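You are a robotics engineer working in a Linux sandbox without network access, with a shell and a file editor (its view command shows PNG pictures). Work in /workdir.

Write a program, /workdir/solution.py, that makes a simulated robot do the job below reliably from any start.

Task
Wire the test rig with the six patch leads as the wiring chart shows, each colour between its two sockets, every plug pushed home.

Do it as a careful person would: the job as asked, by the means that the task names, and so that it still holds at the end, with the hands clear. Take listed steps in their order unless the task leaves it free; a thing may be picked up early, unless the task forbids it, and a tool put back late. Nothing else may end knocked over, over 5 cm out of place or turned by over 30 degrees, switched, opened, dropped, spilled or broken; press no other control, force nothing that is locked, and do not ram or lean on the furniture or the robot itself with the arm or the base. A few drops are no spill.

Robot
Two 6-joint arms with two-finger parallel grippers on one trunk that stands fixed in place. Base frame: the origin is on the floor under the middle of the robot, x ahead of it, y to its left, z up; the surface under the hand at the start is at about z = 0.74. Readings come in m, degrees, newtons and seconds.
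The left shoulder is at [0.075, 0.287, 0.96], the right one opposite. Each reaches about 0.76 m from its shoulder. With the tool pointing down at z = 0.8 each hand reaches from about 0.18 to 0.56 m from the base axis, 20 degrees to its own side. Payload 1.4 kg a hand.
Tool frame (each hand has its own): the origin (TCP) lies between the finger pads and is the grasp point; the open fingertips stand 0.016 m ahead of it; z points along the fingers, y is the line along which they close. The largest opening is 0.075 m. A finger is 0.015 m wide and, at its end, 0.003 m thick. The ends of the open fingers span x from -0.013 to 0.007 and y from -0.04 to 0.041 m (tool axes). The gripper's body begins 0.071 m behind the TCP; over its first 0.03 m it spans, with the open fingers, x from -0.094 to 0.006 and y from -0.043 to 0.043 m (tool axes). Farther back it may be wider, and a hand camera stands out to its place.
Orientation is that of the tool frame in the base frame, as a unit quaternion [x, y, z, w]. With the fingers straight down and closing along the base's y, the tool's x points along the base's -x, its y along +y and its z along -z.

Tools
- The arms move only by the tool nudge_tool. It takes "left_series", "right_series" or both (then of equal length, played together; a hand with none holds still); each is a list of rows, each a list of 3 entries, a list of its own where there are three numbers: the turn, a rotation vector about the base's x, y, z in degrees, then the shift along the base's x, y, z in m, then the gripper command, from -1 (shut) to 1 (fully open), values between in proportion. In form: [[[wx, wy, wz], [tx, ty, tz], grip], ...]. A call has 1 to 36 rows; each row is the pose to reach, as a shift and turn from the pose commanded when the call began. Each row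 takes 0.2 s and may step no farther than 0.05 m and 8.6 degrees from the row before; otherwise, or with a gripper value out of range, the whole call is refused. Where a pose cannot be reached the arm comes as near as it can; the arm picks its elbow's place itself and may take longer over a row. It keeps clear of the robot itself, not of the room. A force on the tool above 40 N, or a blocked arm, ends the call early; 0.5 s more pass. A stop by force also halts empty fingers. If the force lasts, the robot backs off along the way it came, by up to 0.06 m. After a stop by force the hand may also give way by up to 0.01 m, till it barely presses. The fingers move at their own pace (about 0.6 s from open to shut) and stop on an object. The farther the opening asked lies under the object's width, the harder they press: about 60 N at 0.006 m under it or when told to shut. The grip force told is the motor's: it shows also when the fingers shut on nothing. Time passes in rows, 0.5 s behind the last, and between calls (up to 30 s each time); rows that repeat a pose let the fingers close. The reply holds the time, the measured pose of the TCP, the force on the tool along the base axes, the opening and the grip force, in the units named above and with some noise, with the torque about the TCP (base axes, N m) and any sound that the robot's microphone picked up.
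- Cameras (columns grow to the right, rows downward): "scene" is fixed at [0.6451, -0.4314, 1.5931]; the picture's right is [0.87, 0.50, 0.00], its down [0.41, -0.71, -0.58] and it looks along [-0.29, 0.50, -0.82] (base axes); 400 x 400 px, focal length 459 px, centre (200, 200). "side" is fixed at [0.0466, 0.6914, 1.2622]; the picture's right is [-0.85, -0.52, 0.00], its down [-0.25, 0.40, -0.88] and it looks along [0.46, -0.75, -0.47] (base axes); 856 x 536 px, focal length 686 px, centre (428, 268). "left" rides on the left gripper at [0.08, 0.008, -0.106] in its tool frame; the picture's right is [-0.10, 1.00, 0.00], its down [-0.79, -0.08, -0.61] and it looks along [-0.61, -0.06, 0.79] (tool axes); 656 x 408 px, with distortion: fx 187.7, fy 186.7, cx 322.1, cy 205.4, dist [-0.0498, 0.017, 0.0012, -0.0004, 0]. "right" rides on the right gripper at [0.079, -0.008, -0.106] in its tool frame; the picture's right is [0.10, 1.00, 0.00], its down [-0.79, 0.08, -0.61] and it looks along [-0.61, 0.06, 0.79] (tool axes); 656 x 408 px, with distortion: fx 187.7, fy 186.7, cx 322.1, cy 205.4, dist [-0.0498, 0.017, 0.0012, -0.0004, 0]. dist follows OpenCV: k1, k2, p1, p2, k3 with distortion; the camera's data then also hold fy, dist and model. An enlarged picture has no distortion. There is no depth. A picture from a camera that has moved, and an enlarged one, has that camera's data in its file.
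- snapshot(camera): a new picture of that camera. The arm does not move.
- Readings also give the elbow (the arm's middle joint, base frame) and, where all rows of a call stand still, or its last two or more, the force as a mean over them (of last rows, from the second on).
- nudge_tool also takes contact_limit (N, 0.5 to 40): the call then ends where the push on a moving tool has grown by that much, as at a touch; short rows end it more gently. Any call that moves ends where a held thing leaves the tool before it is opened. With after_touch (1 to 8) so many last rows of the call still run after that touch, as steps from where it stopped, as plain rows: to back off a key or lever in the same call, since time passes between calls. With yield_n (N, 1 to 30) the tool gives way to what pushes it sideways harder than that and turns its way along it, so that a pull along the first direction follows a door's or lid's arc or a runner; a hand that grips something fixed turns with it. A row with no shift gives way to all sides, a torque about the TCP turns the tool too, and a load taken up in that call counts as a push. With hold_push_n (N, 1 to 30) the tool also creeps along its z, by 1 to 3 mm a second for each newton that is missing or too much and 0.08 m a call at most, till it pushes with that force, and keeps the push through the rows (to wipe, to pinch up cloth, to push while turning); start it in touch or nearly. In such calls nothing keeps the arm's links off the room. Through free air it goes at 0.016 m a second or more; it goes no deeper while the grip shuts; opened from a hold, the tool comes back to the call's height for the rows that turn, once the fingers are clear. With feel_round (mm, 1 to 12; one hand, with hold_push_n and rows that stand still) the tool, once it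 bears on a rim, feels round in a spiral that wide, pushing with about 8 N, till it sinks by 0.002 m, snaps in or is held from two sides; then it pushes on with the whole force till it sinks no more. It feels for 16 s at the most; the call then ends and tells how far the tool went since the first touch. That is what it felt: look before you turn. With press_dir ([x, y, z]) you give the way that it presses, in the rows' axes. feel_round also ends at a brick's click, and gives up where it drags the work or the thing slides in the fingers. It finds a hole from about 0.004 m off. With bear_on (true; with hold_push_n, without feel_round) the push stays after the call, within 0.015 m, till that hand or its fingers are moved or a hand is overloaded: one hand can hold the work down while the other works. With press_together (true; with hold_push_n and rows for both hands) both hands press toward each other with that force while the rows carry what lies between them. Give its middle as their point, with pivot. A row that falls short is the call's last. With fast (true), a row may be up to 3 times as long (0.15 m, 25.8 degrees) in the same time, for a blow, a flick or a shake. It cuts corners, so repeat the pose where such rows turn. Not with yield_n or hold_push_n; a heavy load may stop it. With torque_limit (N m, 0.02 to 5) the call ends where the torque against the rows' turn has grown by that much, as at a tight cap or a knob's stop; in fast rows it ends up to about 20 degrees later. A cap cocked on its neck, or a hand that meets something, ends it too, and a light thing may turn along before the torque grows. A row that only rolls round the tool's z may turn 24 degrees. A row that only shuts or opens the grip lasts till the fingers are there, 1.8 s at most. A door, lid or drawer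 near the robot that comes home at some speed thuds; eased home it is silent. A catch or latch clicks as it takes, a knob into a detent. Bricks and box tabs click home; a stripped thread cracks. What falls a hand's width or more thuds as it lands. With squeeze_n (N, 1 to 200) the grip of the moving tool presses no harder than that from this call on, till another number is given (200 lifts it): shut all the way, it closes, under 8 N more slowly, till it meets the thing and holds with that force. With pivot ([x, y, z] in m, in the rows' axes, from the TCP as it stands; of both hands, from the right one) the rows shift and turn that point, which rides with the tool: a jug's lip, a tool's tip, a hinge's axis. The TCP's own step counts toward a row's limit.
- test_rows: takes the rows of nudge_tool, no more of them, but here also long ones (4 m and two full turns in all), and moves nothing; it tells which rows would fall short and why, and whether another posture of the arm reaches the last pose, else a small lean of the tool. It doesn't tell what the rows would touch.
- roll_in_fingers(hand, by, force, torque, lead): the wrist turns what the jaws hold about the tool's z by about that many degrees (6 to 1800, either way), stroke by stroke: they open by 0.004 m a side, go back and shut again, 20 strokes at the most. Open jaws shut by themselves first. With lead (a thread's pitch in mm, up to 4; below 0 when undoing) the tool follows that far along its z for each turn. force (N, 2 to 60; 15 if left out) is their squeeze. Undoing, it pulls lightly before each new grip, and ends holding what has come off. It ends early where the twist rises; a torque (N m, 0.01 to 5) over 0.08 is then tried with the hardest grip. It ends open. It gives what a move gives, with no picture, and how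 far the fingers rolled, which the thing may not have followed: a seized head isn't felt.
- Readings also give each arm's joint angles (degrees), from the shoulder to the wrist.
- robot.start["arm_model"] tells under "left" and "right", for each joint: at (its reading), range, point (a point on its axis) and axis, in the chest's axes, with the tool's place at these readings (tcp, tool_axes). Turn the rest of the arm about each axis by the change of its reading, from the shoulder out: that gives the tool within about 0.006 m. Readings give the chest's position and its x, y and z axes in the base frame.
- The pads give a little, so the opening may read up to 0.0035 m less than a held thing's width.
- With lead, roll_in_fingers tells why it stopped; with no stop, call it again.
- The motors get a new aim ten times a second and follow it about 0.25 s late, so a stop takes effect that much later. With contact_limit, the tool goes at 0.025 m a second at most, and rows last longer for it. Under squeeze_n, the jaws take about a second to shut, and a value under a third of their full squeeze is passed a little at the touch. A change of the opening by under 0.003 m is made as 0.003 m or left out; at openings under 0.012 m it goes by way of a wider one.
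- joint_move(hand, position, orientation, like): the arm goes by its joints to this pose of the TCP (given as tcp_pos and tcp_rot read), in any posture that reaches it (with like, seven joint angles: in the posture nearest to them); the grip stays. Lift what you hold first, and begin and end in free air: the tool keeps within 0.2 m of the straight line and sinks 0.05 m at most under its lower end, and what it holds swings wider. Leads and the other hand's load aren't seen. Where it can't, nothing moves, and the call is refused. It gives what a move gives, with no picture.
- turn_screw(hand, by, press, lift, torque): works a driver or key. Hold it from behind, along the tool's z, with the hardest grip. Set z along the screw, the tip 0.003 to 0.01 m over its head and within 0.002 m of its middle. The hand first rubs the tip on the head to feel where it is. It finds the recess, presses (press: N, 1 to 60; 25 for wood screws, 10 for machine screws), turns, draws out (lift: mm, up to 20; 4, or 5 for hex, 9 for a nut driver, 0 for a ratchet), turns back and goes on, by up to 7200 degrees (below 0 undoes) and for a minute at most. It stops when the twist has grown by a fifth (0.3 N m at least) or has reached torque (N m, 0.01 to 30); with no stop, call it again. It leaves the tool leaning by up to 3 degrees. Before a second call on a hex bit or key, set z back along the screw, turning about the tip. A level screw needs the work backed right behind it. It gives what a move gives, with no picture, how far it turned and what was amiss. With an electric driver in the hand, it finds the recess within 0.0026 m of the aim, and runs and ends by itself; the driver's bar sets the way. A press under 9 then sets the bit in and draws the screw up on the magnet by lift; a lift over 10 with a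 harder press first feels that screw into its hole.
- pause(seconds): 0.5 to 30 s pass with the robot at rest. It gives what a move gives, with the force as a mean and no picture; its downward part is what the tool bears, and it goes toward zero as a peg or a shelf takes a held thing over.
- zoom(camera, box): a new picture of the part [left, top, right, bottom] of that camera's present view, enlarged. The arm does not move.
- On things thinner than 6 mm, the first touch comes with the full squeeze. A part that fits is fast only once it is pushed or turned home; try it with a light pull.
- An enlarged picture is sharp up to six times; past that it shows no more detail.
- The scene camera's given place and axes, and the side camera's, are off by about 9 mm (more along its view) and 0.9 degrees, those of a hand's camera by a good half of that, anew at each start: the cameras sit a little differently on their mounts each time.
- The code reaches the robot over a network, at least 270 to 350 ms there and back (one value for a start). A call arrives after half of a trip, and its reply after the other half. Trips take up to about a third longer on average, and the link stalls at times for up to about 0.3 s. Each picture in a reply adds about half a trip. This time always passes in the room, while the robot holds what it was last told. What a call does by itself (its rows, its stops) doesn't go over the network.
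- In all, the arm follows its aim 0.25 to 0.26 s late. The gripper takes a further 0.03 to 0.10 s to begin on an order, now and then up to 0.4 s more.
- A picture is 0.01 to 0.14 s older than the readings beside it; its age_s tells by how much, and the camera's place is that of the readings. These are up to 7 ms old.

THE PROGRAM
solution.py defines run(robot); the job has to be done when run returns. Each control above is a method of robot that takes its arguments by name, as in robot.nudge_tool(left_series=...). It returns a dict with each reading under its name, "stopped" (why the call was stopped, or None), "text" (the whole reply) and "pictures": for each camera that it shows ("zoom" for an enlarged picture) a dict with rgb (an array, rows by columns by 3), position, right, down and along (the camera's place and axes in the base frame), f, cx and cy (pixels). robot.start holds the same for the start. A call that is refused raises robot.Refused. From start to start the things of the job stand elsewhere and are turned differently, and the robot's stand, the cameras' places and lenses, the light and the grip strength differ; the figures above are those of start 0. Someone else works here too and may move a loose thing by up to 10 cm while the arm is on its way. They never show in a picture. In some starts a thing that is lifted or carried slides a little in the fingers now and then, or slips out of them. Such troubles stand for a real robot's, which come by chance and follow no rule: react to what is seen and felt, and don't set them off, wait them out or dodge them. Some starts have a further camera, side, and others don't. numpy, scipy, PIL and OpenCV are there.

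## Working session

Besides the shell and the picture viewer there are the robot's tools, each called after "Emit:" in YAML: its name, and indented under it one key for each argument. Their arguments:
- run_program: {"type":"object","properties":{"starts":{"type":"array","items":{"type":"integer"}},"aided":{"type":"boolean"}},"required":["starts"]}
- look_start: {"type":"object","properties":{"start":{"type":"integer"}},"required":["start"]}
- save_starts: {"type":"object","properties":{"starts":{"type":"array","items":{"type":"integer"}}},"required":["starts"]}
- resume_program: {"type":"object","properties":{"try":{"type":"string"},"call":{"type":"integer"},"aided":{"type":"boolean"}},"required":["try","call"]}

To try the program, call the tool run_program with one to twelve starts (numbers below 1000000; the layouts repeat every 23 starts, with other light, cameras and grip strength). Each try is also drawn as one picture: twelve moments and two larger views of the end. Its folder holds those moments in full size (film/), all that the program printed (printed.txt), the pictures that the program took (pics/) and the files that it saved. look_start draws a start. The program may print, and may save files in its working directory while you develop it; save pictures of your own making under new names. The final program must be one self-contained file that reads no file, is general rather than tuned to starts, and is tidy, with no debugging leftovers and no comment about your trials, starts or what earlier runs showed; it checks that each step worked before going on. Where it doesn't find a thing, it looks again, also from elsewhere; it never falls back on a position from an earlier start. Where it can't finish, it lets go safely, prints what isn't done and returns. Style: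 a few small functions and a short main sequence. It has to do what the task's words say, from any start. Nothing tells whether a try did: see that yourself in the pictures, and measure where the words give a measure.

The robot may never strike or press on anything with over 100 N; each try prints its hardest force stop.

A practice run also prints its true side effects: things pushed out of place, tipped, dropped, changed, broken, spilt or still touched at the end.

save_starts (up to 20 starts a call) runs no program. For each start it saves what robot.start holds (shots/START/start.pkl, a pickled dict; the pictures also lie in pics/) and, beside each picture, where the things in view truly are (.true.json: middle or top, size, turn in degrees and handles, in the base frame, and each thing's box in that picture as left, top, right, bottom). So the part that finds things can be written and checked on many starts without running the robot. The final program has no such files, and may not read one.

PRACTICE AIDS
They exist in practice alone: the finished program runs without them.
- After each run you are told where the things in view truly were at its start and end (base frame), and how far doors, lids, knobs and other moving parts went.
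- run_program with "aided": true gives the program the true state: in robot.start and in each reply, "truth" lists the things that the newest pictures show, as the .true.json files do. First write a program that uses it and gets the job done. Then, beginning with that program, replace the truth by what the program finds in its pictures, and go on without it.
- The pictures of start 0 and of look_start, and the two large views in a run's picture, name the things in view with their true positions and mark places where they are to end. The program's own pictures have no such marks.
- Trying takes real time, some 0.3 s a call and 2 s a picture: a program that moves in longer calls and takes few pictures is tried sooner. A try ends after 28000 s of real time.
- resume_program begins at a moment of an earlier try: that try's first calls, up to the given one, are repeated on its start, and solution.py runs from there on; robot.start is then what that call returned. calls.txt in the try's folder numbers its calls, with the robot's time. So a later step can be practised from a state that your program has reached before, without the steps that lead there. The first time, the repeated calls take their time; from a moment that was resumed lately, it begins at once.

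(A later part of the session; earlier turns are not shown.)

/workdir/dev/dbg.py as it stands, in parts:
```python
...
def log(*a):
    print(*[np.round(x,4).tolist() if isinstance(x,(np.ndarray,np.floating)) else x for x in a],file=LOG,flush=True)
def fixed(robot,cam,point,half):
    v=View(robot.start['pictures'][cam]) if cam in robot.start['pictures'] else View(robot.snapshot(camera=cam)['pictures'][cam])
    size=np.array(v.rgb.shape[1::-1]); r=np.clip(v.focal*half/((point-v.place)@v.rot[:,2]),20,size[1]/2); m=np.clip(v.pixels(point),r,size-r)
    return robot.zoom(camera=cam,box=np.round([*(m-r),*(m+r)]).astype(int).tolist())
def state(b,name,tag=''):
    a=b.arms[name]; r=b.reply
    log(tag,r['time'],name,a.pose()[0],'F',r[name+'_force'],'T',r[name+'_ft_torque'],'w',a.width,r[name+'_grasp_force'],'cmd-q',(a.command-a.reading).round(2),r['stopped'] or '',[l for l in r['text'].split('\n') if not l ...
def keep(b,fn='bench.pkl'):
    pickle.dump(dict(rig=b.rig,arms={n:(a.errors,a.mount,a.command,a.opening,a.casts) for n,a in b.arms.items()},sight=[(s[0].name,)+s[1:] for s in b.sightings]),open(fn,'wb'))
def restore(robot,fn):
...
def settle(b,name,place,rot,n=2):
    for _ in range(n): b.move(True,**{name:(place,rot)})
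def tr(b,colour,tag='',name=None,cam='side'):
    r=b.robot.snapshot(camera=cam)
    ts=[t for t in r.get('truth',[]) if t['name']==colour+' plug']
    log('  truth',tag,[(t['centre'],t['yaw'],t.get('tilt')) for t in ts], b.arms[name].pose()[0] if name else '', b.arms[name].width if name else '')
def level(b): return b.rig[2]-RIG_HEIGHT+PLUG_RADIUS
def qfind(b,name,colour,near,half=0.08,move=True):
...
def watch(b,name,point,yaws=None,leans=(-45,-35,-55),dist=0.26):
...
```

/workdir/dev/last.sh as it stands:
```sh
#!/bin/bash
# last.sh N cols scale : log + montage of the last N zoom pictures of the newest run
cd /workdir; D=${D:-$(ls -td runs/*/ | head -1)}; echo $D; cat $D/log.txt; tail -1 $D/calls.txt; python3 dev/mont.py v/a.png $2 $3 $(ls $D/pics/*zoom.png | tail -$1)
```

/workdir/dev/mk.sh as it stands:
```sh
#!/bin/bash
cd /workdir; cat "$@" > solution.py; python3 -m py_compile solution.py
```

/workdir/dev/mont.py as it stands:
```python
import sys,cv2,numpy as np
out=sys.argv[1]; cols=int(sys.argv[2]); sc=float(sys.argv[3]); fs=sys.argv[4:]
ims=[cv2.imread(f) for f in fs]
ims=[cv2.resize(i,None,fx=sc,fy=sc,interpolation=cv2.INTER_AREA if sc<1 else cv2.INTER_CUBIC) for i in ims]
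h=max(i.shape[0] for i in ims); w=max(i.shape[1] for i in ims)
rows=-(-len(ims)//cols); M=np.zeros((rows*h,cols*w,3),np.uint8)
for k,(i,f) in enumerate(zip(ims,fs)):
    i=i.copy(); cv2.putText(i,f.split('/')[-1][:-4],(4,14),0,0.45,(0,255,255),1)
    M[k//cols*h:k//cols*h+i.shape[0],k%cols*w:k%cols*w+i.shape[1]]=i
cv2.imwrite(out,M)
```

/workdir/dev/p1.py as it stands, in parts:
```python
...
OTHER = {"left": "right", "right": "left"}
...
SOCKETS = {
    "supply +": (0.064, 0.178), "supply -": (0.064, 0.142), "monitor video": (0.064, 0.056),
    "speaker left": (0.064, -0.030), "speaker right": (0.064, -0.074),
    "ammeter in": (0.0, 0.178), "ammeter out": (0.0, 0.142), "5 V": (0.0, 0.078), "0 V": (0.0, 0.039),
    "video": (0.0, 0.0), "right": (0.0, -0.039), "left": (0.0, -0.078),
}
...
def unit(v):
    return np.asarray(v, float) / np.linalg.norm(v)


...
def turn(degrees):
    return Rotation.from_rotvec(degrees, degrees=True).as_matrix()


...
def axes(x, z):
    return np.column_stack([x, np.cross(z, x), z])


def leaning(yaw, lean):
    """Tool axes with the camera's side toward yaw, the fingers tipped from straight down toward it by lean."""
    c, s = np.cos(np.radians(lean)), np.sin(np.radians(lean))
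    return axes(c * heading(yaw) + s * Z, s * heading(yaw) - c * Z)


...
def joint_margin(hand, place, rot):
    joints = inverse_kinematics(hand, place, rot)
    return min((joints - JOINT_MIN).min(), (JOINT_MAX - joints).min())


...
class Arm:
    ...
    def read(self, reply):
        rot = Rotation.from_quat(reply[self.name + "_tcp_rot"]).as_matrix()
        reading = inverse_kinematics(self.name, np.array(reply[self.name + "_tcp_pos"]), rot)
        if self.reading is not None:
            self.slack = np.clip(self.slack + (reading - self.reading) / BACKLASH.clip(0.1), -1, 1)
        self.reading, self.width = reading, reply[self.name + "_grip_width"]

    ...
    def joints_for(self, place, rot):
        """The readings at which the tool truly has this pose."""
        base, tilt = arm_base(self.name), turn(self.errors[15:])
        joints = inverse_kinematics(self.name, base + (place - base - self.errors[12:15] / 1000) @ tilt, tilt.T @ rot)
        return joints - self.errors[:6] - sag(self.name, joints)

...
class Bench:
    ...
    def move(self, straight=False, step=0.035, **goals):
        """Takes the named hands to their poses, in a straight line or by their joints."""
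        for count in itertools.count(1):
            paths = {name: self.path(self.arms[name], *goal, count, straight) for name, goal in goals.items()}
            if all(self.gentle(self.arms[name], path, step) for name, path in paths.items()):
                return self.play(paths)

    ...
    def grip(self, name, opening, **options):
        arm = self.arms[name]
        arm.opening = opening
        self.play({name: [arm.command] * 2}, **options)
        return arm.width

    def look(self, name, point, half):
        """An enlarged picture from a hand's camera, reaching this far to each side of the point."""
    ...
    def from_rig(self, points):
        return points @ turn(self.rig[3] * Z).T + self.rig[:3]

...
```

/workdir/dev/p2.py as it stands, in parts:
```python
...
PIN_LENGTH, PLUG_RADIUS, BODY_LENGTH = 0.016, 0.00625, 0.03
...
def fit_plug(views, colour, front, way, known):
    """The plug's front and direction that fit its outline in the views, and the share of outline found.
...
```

View /workdir/v/a.png

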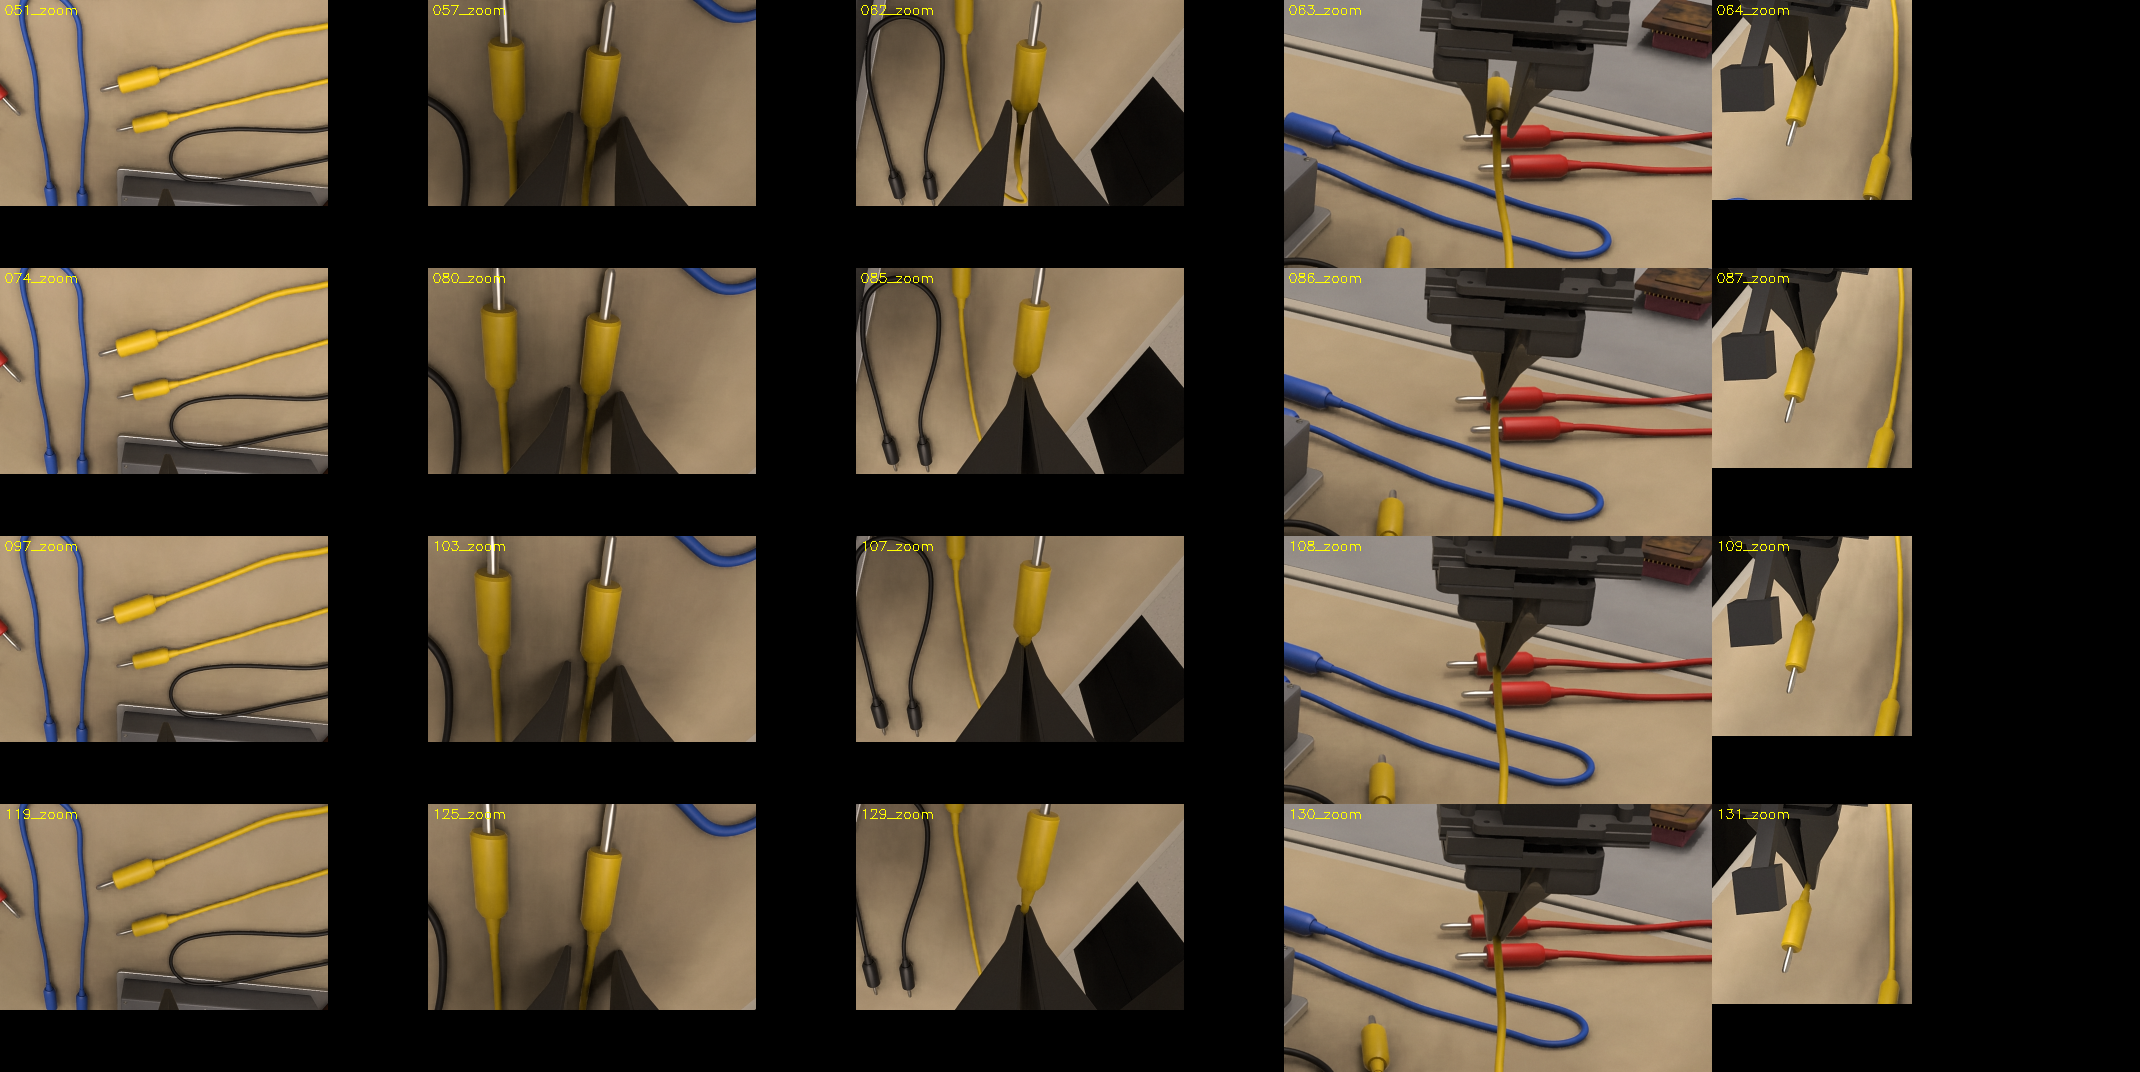

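```bash
cd /workdir && sed -n 30,45p runs/010_start0/calls.txt; cat >> dev/dbg.py <<'E'
def held(b,name,colour,front,way,other=True,tag=''):
    """measure plug in hand; returns front, way in the tool frame"""
    p,R=b.arms[name].pose(); f,u=p+R@front,R@way
    vs=[b.look(n,f-0.008*u,0.04) for n in ([name,OTHER[name]] if other else [name])]
    known=lambda f,u:[500*(f-p)@R[:,1],5*u@R[:,1]]
    best=max((fit_plug(vs,colour,f0,u0,known) for a in (0,-15,15,-30,30) for u0 in [turn(a*R[:,1])@u] for f0 in [f-0.022*u+0.022*u0]),key=lambda r:r[2])
    f,u,q=best; fl,ul=R.T@(f-p),R.T@u
    log(tag,'held front',fl,'tau',round(np.degrees(np.arctan2(ul[0],ul[2])),1),'uy',round(ul[1],3),'q',q,'world tip',f+u*PIN_LENGTH,u)
    return fl,ul
E
cat > dev/e9.py <<'E'
def run(robot):
    b=restore(robot,'/workdir/runs/010_start0/bench.pkl'); t=time.time(); n='right'; arm=b.arms[n]
    f,u,q=min(qfind(b,n,'yellow',(0.33,-0.13)),key=lambda p:p[0][0])
    G=np.array([0.0,0,0.007])
    R=leaning(np.degrees(np.arctan2(-u[1],-u[0])),-30); C=f-u*0.022; P=C-R@G
    log('margin',joint_margin(n,P,R),P+R@[0.005,0,0.016])
    b.grip(n,0.022); b.move(right=(P+0.03*Z,R)); settle(b,n,P,R); state(b,n,P)
    b.grip(n,0.0,squeeze_n=4); state(b,n,'shut')
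    p,R=arm.pose(); fl,ul=R.T@(f-p),R.T@u
    b.move(True,right=(P+0.05*Z,R))
    wall=b.from_rig(np.array([-0.041,-0.06,-0.02])); L=0.022+PIN_LENGTH
    def pose(th,lean,back=0.0):
        R=leaning(180,lean); c=wall+np.array([-L*np.cos(np.radians(th))-0.002-back,0,L*np.sin(np.radians(th))]); return c-R@G,R
    p,R=pose(30,0,0.01); log(joint_margin(n,p,R))
    b.move(right=(p+0.03*Z,R)); b.move(True,right=(p,R)); watch(b,'left',wall+0.02*Z-0.02*X)
    fl,ul=held(b,n,'yellow',fl,ul)
    for th,lean in ((30,0),(45,0),(60,0),(75,-5),(85,-10),(90,-20)):
        b.move(True,0.004,right=pose(th,lean)); state(b,n,th)
        p,R=arm.pose(); u=unit(R.T@np.array([np.cos(np.radians(th)),0,-np.sin(np.radians(th))])); c=fl-0.022*ul
        fl,ul=held(b,n,'yellow',c+0.022*u,u,tag=th); tr(b,'yellow',th)
    b.move(True,right=pose(90,-20,0.02)); b.grip(n,0,squeeze_n=60); held(b,n,'yellow',fl,ul); keep(b)
    log(time.time()-t)
E
dev/mk.sh dev/p1.py dev/p2.py dev/dbg.py dev/e9.py
```

```text
30 61.7 s zoom
31 65.2 s nudge_tool
32 65.6 s zoom
33 69.2 s nudge_tool
34 69.6 s zoom
35 72.1 s nudge_tool
36 72.4 s zoom
37 78.0 s nudge_tool
38 80.5 s nudge_tool
39 80.9 s zoom
40 82.7 s nudge_tool
41 86.6 s nudge_tool
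42 87.7 s nudge_tool
43 88.8 s nudge_tool
44 89.2 s zoom
45 90.8 s nudge_tool
```

Emit:
resume_program:
  try: "010_start0"
  call: 37
  aided: true

```text
start 0: the program ran to its end; ended at 137 s after 46 calls; force stops 0; side effects: rig yellow a is still touched; picture: runs/011_start0/film.png
truly, at the start (base frame, m): red patch lead middle [0.254, -0.335, 0.742]; red plug middle [0.354, -0.288, 0.746], turned 124.0 degrees; red plug middle [0.335, -0.259, 0.746], turned 124.0 degrees; orange patch lead middle [0.279, 0.238, 0.742]; orange plug middle [0.39, 0.243, 0.746], turned 101.0 degrees; orange plug middle [0.383, 0.276, 0.746], turned 101.0 degrees; black patch lead middle [0.371, -0.047, 0.744]; black plug middle [0.353, 0.063, 0.746], turned -157.0 degrees; black plug middle [0.322, 0.049, 0.746], turned -157.0 degrees; yellow patch lead middle [0.298, -0.048, 0.742]; yellow plug middle [0.319, -0.157, 0.746], turned 20.0 degrees; yellow plug middle [0.351, -0.145, 0.746], turned 20.0 degrees; white patch lead middle [0.397, 0.208, 0.742]; white plug middle [0.501, 0.18, 0.746], turned 78.0 degrees; white plug middle [0.508, 0.214, 0.746], turned 78.0 degrees; blue patch lead middle [0.347, -0.213, 0.742]
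truly, at the end (base frame, m): red patch lead middle [0.254, -0.335, 0.742]; red plug middle [0.354, -0.288, 0.746], turned 124.0 degrees; red plug middle [0.335, -0.259, 0.746], turned 124.0 degrees; orange patch lead middle [0.279, 0.238, 0.742]; orange plug middle [0.39, 0.243, 0.746], turned 101.0 degrees; orange plug middle [0.383, 0.276, 0.746], turned 101.0 degrees; black patch lead middle [0.371, -0.047, 0.744]; black plug middle [0.353, 0.063, 0.746], turned -157.0 degrees; black plug middle [0.322, 0.049, 0.746], turned -157.0 degrees; yellow patch lead middle [0.271, -0.107, 0.771]; yellow plug middle [0.385, -0.124, 0.78], turned 97.0 degrees; yellow plug middle [0.356, -0.143, 0.746], turned 48.0 degrees; white patch lead middle [0.397, 0.208, 0.742]; white plug middle [0.501, 0.18, 0.746], turned 78.0 degrees; white plug middle [0.508, 0.214, 0.746], turned 78.0 degrees; blue patch lead middle [0.347, -0.213, 0.742]
```

```bash
cd /workdir && dev/last.sh 16 4 0.7
```

```text
runs/011_start0/
found [([0.3163, -0.1658, 0.7463], [0.34, -0.94, -0.0], np.float64(1.0)), ([0.3486, -0.1543, 0.7463], [0.33, -0.94, -0.0], np.float64(1.0))]
margin 4.1091 [0.3089, -0.1452, 0.736]
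[0.3077, -0.1418, 0.7524] 91.5 right [0.306, -0.1437, 0.7587] F [-3.2, -3.3, 6.9] T [0.05, -0.05, -0.01] w 0.0218 0.0 cmd-q [-0.07, 1.94, -0.63, -1.85, 0.44, 0.59]  
shut 93.6 right [0.3088, -0.1421, 0.7588] F [-1.1, -0.8, 7.1] T [0.04, 0.03, -0.03] w 0.0113 7.1 cmd-q [-0.16, 1.69, -0.13, -1.8, 0.68, 0.23]  
47.4107
 held front [-0.0141, 0.001, 0.0211] tau -61.8 uy -0.002 q 0.5 world tip [0.3826, -0.1227, 0.7555] [0.8804, -0.0042, -0.4742]
30 106.6 right [0.3646, -0.1237, 0.7834] F [-3.6, -1.1, 1.3] T [-0.05, -0.05, -0.04] w 0.0111 6.7 cmd-q [-0.21, 0.5, -0.38, 0.16, 0.09, -0.02]  
30 held front [0.0046, 0.0001, 0.0128] tau -28.3 uy 0.058 q 0.5781 world tip [0.3673, -0.1228, 0.7565] [0.4666, 0.0568, -0.8826]
  truth 30 [([0.38, -0.12, 0.763], 102.0, 59), ([0.356, -0.143, 0.746], 48.0, 90)]  
45 111.2 right [0.3704, -0.1225, 0.7919] F [-4.8, -2.6, -0.4] T [0.02, -0.04, -0.02] w 0.0111 6.2 cmd-q [-0.36, -0.22, -0.32, 0.08, 0.11, -0.12]  
45 held front [-0.0144, 0.0011, 0.0211] tau -61.3 uy 0.005 q 0.5312 world tip [0.3987, -0.1214, 0.7629] [0.8744, 0.0056, -0.4851]
  truth 45 [([0.386, -0.119, 0.771], 102.0, 59), ([0.356, -0.143, 0.746], 48.0, 90)]  
60 115.8 right [0.3728, -0.1238, 0.7985] F [-5.2, -1.1, 1.1] T [0.02, -0.06, -0.04] w 0.0111 6.2 cmd-q [-0.46, 0.66, -0.92, -0.53, -0.07, -0.38]  
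60 held front [-0.0134, 0.0009, 0.021] tau -59.5 uy 0.011 q 0.5469 world tip [0.3994, -0.1229, 0.7688] [0.851, 0.011, -0.5251]
  truth 60 [([0.387, -0.12, 0.778], 103.0, 58), ([0.356, -0.143, 0.746], 48.0, 90)]  
75 120.9 right [0.3724, -0.1266, 0.7983] F [4.8, 3.0, -2.7] T [0.03, 0.21, -0.03] w 0.0111 6.1 cmd-q [-0.06, -1.19, -0.16, -2.92, -1.73, 0.16]  
75 held front [-0.0128, 0.001, 0.0214] tau -59.9 uy 0.028 q 0.5625 world tip [0.3996, -0.1252, 0.7694] [0.8747, 0.0279, -0.4839]
  truth 75 [([0.387, -0.123, 0.777], 102.0, 60), ([0.356, -0.143, 0.746], 48.0, 90)]  
85 125.8 right [0.3713, -0.1282, 0.7969] F [0.1, 0.6, -0.8] T [0.03, 0.07, 0.02] w 0.0111 6.1 cmd-q [-0.02, -1.42, -0.26, -4.21, -2.1, 0.19]  
85 held front [0.0001, 0.001, 0.0181] tau -39.0 uy -0.072 q 0.25 world tip [0.3837, -0.1286, 0.7673] [0.6881, -0.0757, -0.7217]
  truth 85 [([0.386, -0.123, 0.777], 102.0, 62), ([0.356, -0.143, 0.746], 48.0, 90)]  
90 130.8 right [0.3681, -0.1292, 0.7929] F [1.0, 1.0, -0.9] T [0.02, 0.16, 0.05] w 0.0111 6.8 cmd-q [-0.23, -1.49, -0.25, -5.36, -2.49, 0.1]  
90 held front [0.0093, 0.0006, 0.0068] tau -32.3 uy 0.101 q 0.3125 world tip [0.3719, -0.1274, 0.773] [0.7099, 0.098, -0.6975]
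  truth 90 [([0.385, -0.124, 0.774], 99.0, 71), ([0.356, -0.143, 0.746], 48.0, 90)]  
 held front [0.0108, -0.0005, 0.0118] tau -22.8 uy 0.057 q 0.2969 world tip [0.3685, -0.1274, 0.7713] [0.6389, 0.0514, -0.7676]
74.04115390777588
83 137.0 s zoom
```

View /workdir/v/a.png

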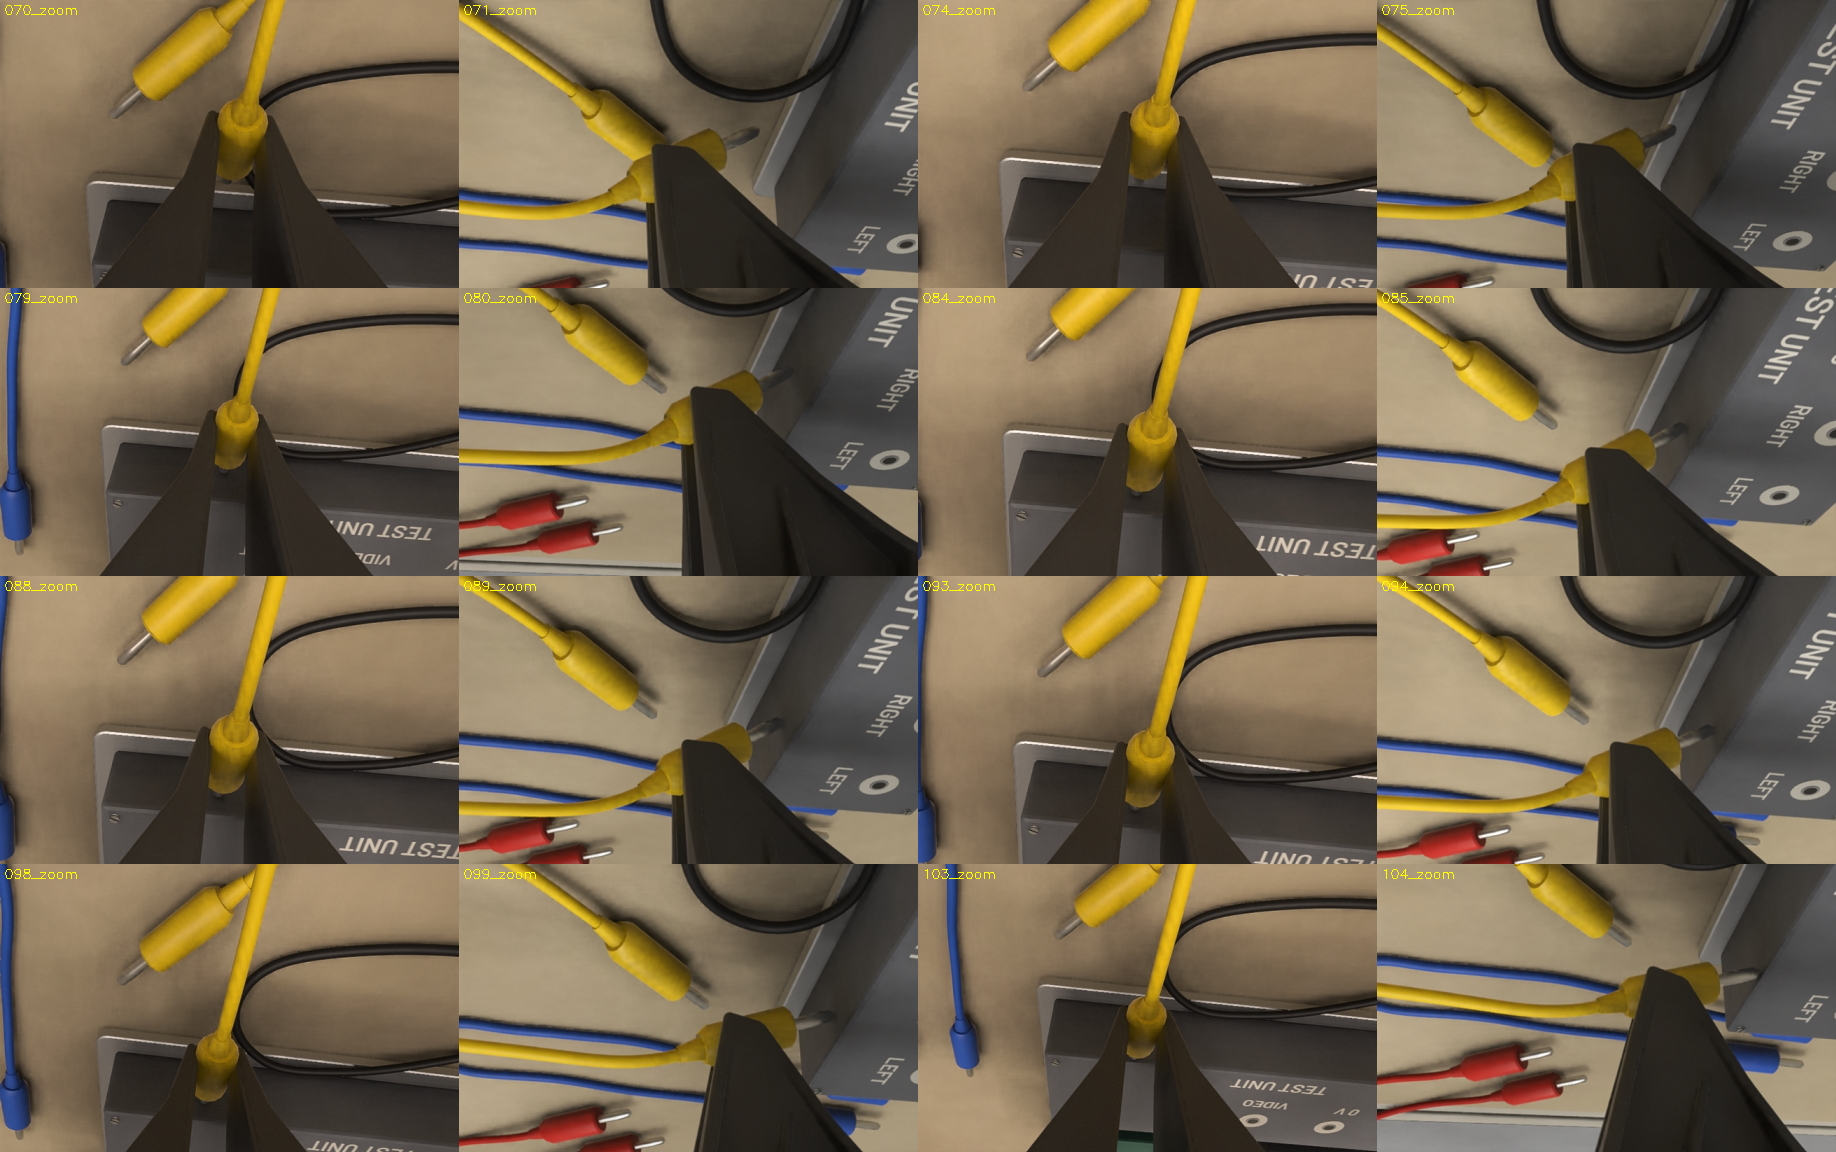

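```bash
cd /workdir && python3 - <<'E'
s=open('dev/dbg.py').read()
s=s.replace("for a in (0,-15,15,-30,30) for","for a in (0,) for")
s=s.replace("known=lambda f,u:[500*(f-p)@R[:,1],5*u@R[:,1]]","known=lambda f,u:[100*(f-p)@R[:,1],5*u@R[:,1]]")
open('dev/dbg.py','w').write(s)
E
cat > dev/e10.py <<'E'
def run(robot):
    b=restore(robot,'/workdir/runs/010_start0/bench.pkl'); t=time.time(); n='right'; arm=b.arms[n]
    f,u,q=min(qfind(b,n,'yellow',(0.33,-0.13)),key=lambda p:p[0][0])
    R=leaning(np.degrees(np.arctan2(u[1],u[0])),40); P=f-u*0.019-R@[0.005,0,0.016]; P[2]=level(b)-PLUG_RADIUS+0.0142+0.001
    log('margin',joint_margin(n,P,R))
    b.grip(n,0.022); b.move(right=(P+0.05*Z,R)); b.move(True,right=(P+0.01*Z,R)); settle(b,n,P,R); state(b,n,P)
    fixed(robot,'side',P,0.09); fixed(robot,'scene',P,0.09)
    b.grip(n,0.0); state(b,n,'shut')
    p,R=arm.pose(); fl,ul=R.T@(f-p),R.T@u; log(fl,ul)
    b.move(True,right=(P+0.09*Z,R))
    S=b.from_rig(np.array([*SOCKETS['right'],0]))
    def pose(h,d=0*X):
        R=leaning(195,-50); R=turn(np.degrees(np.cross(R@ul,-Z)))@R
        return S+d+h*Z-R@(fl+PIN_LENGTH*ul),R
    b.move(right=(pose(0.06)[0]-0.05*X,pose(0)[1])); b.move(True,right=pose(0.02)); watch(b,'left',S+0.01*Z)
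    fl,ul=held(b,n,'yellow',fl,ul); log('S',S)
    settle(b,n,*pose(0.004)); fl,ul=held(b,n,'yellow',fl,ul)
    settle(b,n,*pose(0.002),n=1); fl,ul=held(b,n,'yellow',fl,ul)
    keep(b); pickle.dump((fl,ul),open('held.pkl','wb'))
    for h in (-0.002,-0.006,-0.010,-0.016,-0.024):
        b.move(True,0.003,right=pose(h)); state(b,n,h); held(b,n,'yellow',fl,ul)
    log(time.time()-t)
E
dev/mk.sh dev/p1.py dev/p2.py dev/dbg.py dev/e10.py
```

```text
(no output)
```

Emit:
resume_program:
  try: "010_start0"
  call: 37
  aided: true

```text
start 0: the program ran to its end; ended at 130 s after 43 calls; force stops 0; side effects: rig yellow a is still touched; picture: runs/012_start0/film.png
truly, at the start (base frame, m): red patch lead middle [0.254, -0.335, 0.742]; red plug middle [0.354, -0.288, 0.746], turned 124.0 degrees; red plug middle [0.335, -0.259, 0.746], turned 124.0 degrees; orange patch lead middle [0.279, 0.238, 0.742]; orange plug middle [0.39, 0.243, 0.746], turned 101.0 degrees; orange plug middle [0.383, 0.276, 0.746], turned 101.0 degrees; black patch lead middle [0.371, -0.047, 0.744]; black plug middle [0.353, 0.063, 0.746], turned -157.0 degrees; black plug middle [0.322, 0.049, 0.746], turned -157.0 degrees; yellow patch lead middle [0.298, -0.048, 0.742]; yellow plug middle [0.319, -0.157, 0.746], turned 20.0 degrees; yellow plug middle [0.351, -0.145, 0.746], turned 20.0 degrees; white patch lead middle [0.397, 0.208, 0.742]; white plug middle [0.501, 0.18, 0.746], turned 78.0 degrees; white plug middle [0.508, 0.214, 0.746], turned 78.0 degrees; blue patch lead middle [0.347, -0.213, 0.742]
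truly, at the end (base frame, m): red patch lead middle [0.254, -0.335, 0.742]; red plug middle [0.354, -0.288, 0.746], turned 124.0 degrees; red plug middle [0.335, -0.259, 0.746], turned 124.0 degrees; orange patch lead middle [0.279, 0.238, 0.742]; orange plug middle [0.39, 0.243, 0.746], turned 101.0 degrees; orange plug middle [0.383, 0.276, 0.746], turned 101.0 degrees; black patch lead middle [0.371, -0.047, 0.744]; black plug middle [0.353, 0.063, 0.746], turned -157.0 degrees; black plug middle [0.322, 0.049, 0.746], turned -157.0 degrees; yellow patch lead middle [0.457, -0.059, 0.798]; yellow plug middle [0.452, -0.098, 0.794], turned -51.0 degrees; yellow plug middle [0.368, -0.143, 0.752], turned -11.0 degrees; white patch lead middle [0.397, 0.208, 0.742]; white plug middle [0.501, 0.18, 0.746], turned 78.0 degrees; white plug middle [0.508, 0.214, 0.746], turned 78.0 degrees; blue patch lead middle [0.347, -0.213, 0.742]
```

```bash
cd /workdir && dev/last.sh 18 4 0.7
```

```text
runs/012_start0/
found [([0.3162, -0.1657, 0.7463], [0.34, -0.94, -0.0], np.float64(1.0)), ([0.3486, -0.1542, 0.7463], [0.34, -0.94, -0.0], np.float64(1.0))]
margin 36.2498
[0.3051, -0.1345, 0.7553] 94.0 right [0.306, -0.1333, 0.7648] F [-0.7, -1.1, 8.1] T [0.72, 0.12, 0.08] w 0.0218 0.1 cmd-q [0.04, 1.86, 0.9, -2.28, 0.16, -0.2]  
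shut 96.5 right [0.3079, -0.1329, 0.7648] F [0.8, -1.1, 5.1] T [0.38, 0.13, -0.08] w 0.0103 59.6 cmd-q [0.07, 1.82, 0.85, -1.79, 0.79, -0.2]  
[0.0136, 0.0037, 0.0359] [0.7593, 0.0065, 0.6507]
 held front [0.0129, 0.0013, 0.0353] tau 48.8 uy 0.033 q 0.8594 world tip [0.4398, -0.105, 0.7978] [-0.0072, 0.0224, -0.9997]
S [0.442, -0.1024, 0.7781]
 held front [0.0127, 0.0015, 0.0355] tau 48.7 uy 0.035 q 0.8125 world tip [0.4422, -0.1032, 0.782] [-0.0015, 0.0038, -1.0]
 held front [0.013, 0.0012, 0.0355] tau 48.9 uy 0.026 q 0.7969 world tip [0.4419, -0.1036, 0.7807] [-0.0036, -0.0086, -1.0]
-0.002 116.2 right [0.4248, -0.1077, 0.8256] F [-0.4, 0.0, 2.9] T [-0.09, 0.07, -0.01] w 0.0103 60.5 cmd-q [-0.11, 0.72, 0.59, -0.57, 0.43, 0.18]  
 held front [0.0132, 0.0008, 0.0354] tau 49.3 uy 0.029 q 0.7969 world tip [0.4421, -0.1032, 0.7763] [-0.0062, -0.001, -1.0]
-0.006 118.9 right [0.425, -0.1077, 0.8235] F [-1.9, -1.3, 3.8] T [-0.1, 0.13, 0.03] w 0.0103 60.2 cmd-q [-0.16, 1.07, 0.62, -0.88, 0.48, 0.12]  
 held front [0.0129, 0.0013, 0.0354] tau 49.0 uy 0.033 q 0.8281 world tip [0.4425, -0.1026, 0.7745] [-0.0008, 0.0042, -1.0]
-0.01 121.7 right [0.4267, -0.1067, 0.8227] F [-1.1, -0.5, 5.0] T [-0.09, 0.1, 0.03] w 0.0103 60.0 cmd-q [-0.07, 1.4, 0.64, -0.82, 0.46, 0.17]  
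 held front [0.0141, 0.0005, 0.0344] tau 52.3 uy 0.021 q 0.7969 world tip [0.4426, -0.103, 0.7736] [-0.0443, -0.0178, -0.9989]
-0.016 124.7 right [0.4299, -0.1053, 0.8214] F [-2.6, -0.2, 7.1] T [-0.1, 0.15, -0.02] w 0.0101 60.1 cmd-q [-0.0, 1.83, 0.76, -0.22, 0.62, 0.16]  
 held front [0.0154, 0.0005, 0.032] tau 58.0 uy 0.018 q 0.7188 world tip [0.4424, -0.1024, 0.7733] [-0.1234, -0.0368, -0.9917]
-0.024 128.3 right [0.432, -0.1044, 0.8202] F [-6.2, -3.2, 11.3] T [-0.12, 0.08, -0.04] w 0.0101 60.2 cmd-q [0.0, 2.82, 0.29, 0.36, 0.69, 0.29]  
 held front [0.0162, 0.0001, 0.03] tau 61.7 uy -0.0 q 0.6406 world tip [0.4427, -0.1024, 0.7731] [-0.1613, -0.0618, -0.985]
66.19953799247742
80 129.2 s zoom
```

View /workdir/v/a.png

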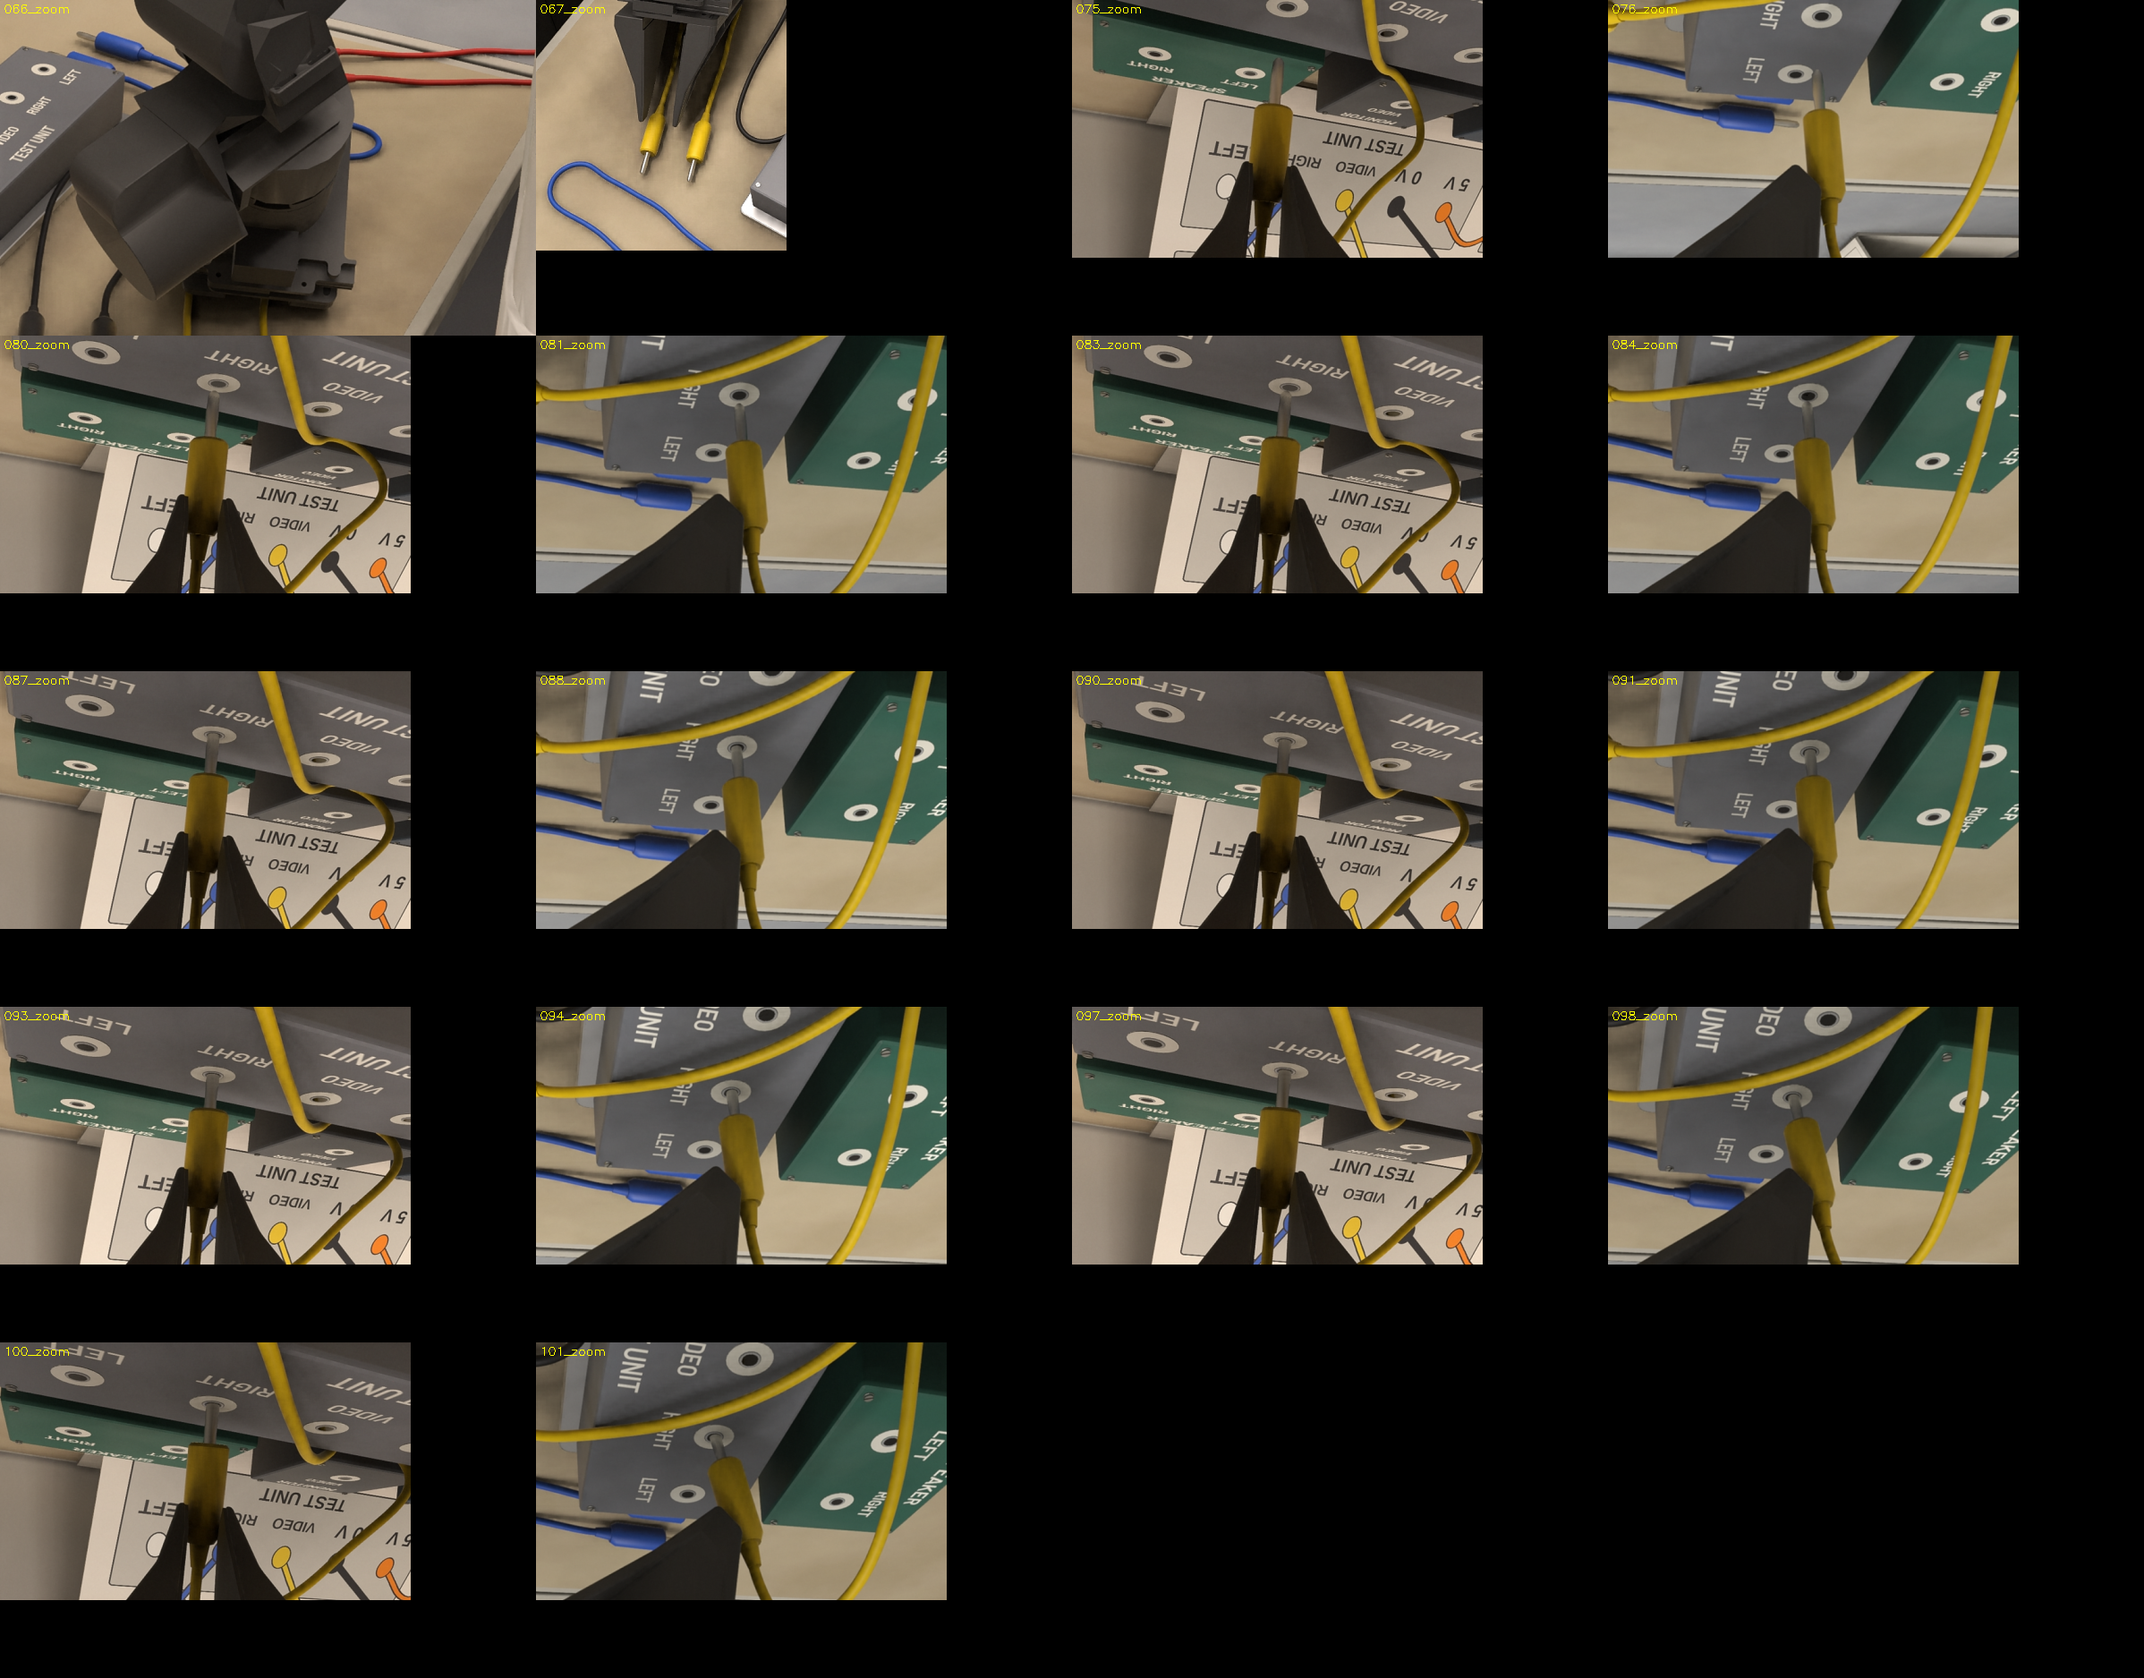

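```bash
cd /workdir
cat > dev/e11.py <<'E'
def vise(f,u,yi):
    R=axes(-u,unit(yi-u*(yi@u))); return f-R@[-0.003,0,0.011],R
def run(robot):
    b=restore(robot,'/workdir/runs/010_start0/bench.pkl'); t=time.time(); n='right'; h='left'; arm=b.arms[n]; harm=b.arms[h]
    f,u,q=min(qfind(b,n,'yellow',(0.33,-0.13)),key=lambda p:p[0][0])
    R=leaning(np.degrees(np.arctan2(u[1],u[0])),0); P=f-u*0.020-R@[0.005,0,0.016]; P[2]=level(b)-PLUG_RADIUS+0.0175
    b.grip(n,0.022); b.move(right=(P+0.04*Z,R)); settle(b,n,P,R); state(b,n,P)
    b.grip(n,0.0); state(b,n,'shut')
    p,R=arm.pose(); fl,ul=R.T@(f-p),R.T@u; log(fl,ul)
    b.move(True,right=(P+0.09*Z,R))
    H=np.array([0.37,-0.07,0.91]); R=leaning(195,-20); yi=R[:,1]*-np.sign(R[1,1])
    b.move(right=(H,R)); b.grip(h,0.026)
    p,R=arm.pose(); ph,Rh=vise(p+R@fl,R@ul,yi); log(harm.joints_for(ph,Rh),harm.joints_for(*vise(H-0.025*Z,-Z,yi)))
    b.move(left=(ph-0.08*Rh[:,2]+0.02*Z,Rh)); b.move(True,left=(ph-0.03*Rh[:,2],Rh))
    fl,ul=held(b,n,'yellow',fl,ul); b.look(h,p-0.04*R[:,2],0.09)
    p,R=arm.pose(); ph,Rh=vise(p+R@fl,R@ul,yi)
    b.move(True,0.01,left=(ph,Rh)); settle(b,h,ph,Rh,1); state(b,h,ph); fixed(robot,'scene',p,0.08)
    fl,ul=held(b,n,'yellow',fl,ul)
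    b.grip(h,0); state(b,h,'shut'); state(b,n)
    f,u=p+R@fl,R@ul
    b.grip(n,0.026); ph,Rh=harm.pose(); hf,hu=held(b,h,'yellow',Rh.T@(f-ph),Rh.T@u)
    p,R=arm.pose(); tau=np.radians(20); ul=np.array([np.sin(tau),0,np.cos(tau)]); fl=np.array([0.001,0,0.016])+0.013*ul
    def goal(out):
        ph,Rh=vise(p+R@(fl+out*ul),R@ul,yi); Rh=turn(np.degrees(np.cross(Rh@hu,R@ul)))@Rh
        return p+R@(fl+out*ul)-Rh@hf,Rh
    b.move(True,left=goal(0.015)); hf,hu=held(b,h,'yellow',hf,hu); state(b,h)
    b.move(True,0.01,left=goal(0)); settle(b,h,*goal(0),1); state(b,h,goal(0)[0]); hf,hu=held(b,h,'yellow',hf,hu); fixed(robot,'scene',p,0.08)
    b.grip(n,0); state(b,n,'shut'); b.grip(h,0.026)
    ph,Rh=harm.pose(); b.move(True,left=(ph-0.04*Rh[:,2],Rh)); log(fl,ul)
    fl,ul=held(b,n,'yellow',fl,ul); keep(b); pickle.dump((fl,ul),open('held.pkl','wb'))
    log(time.time()-t)
E
dev/mk.sh dev/p1.py dev/p2.py dev/dbg.py dev/e11.py
```

```text
(no output)
```

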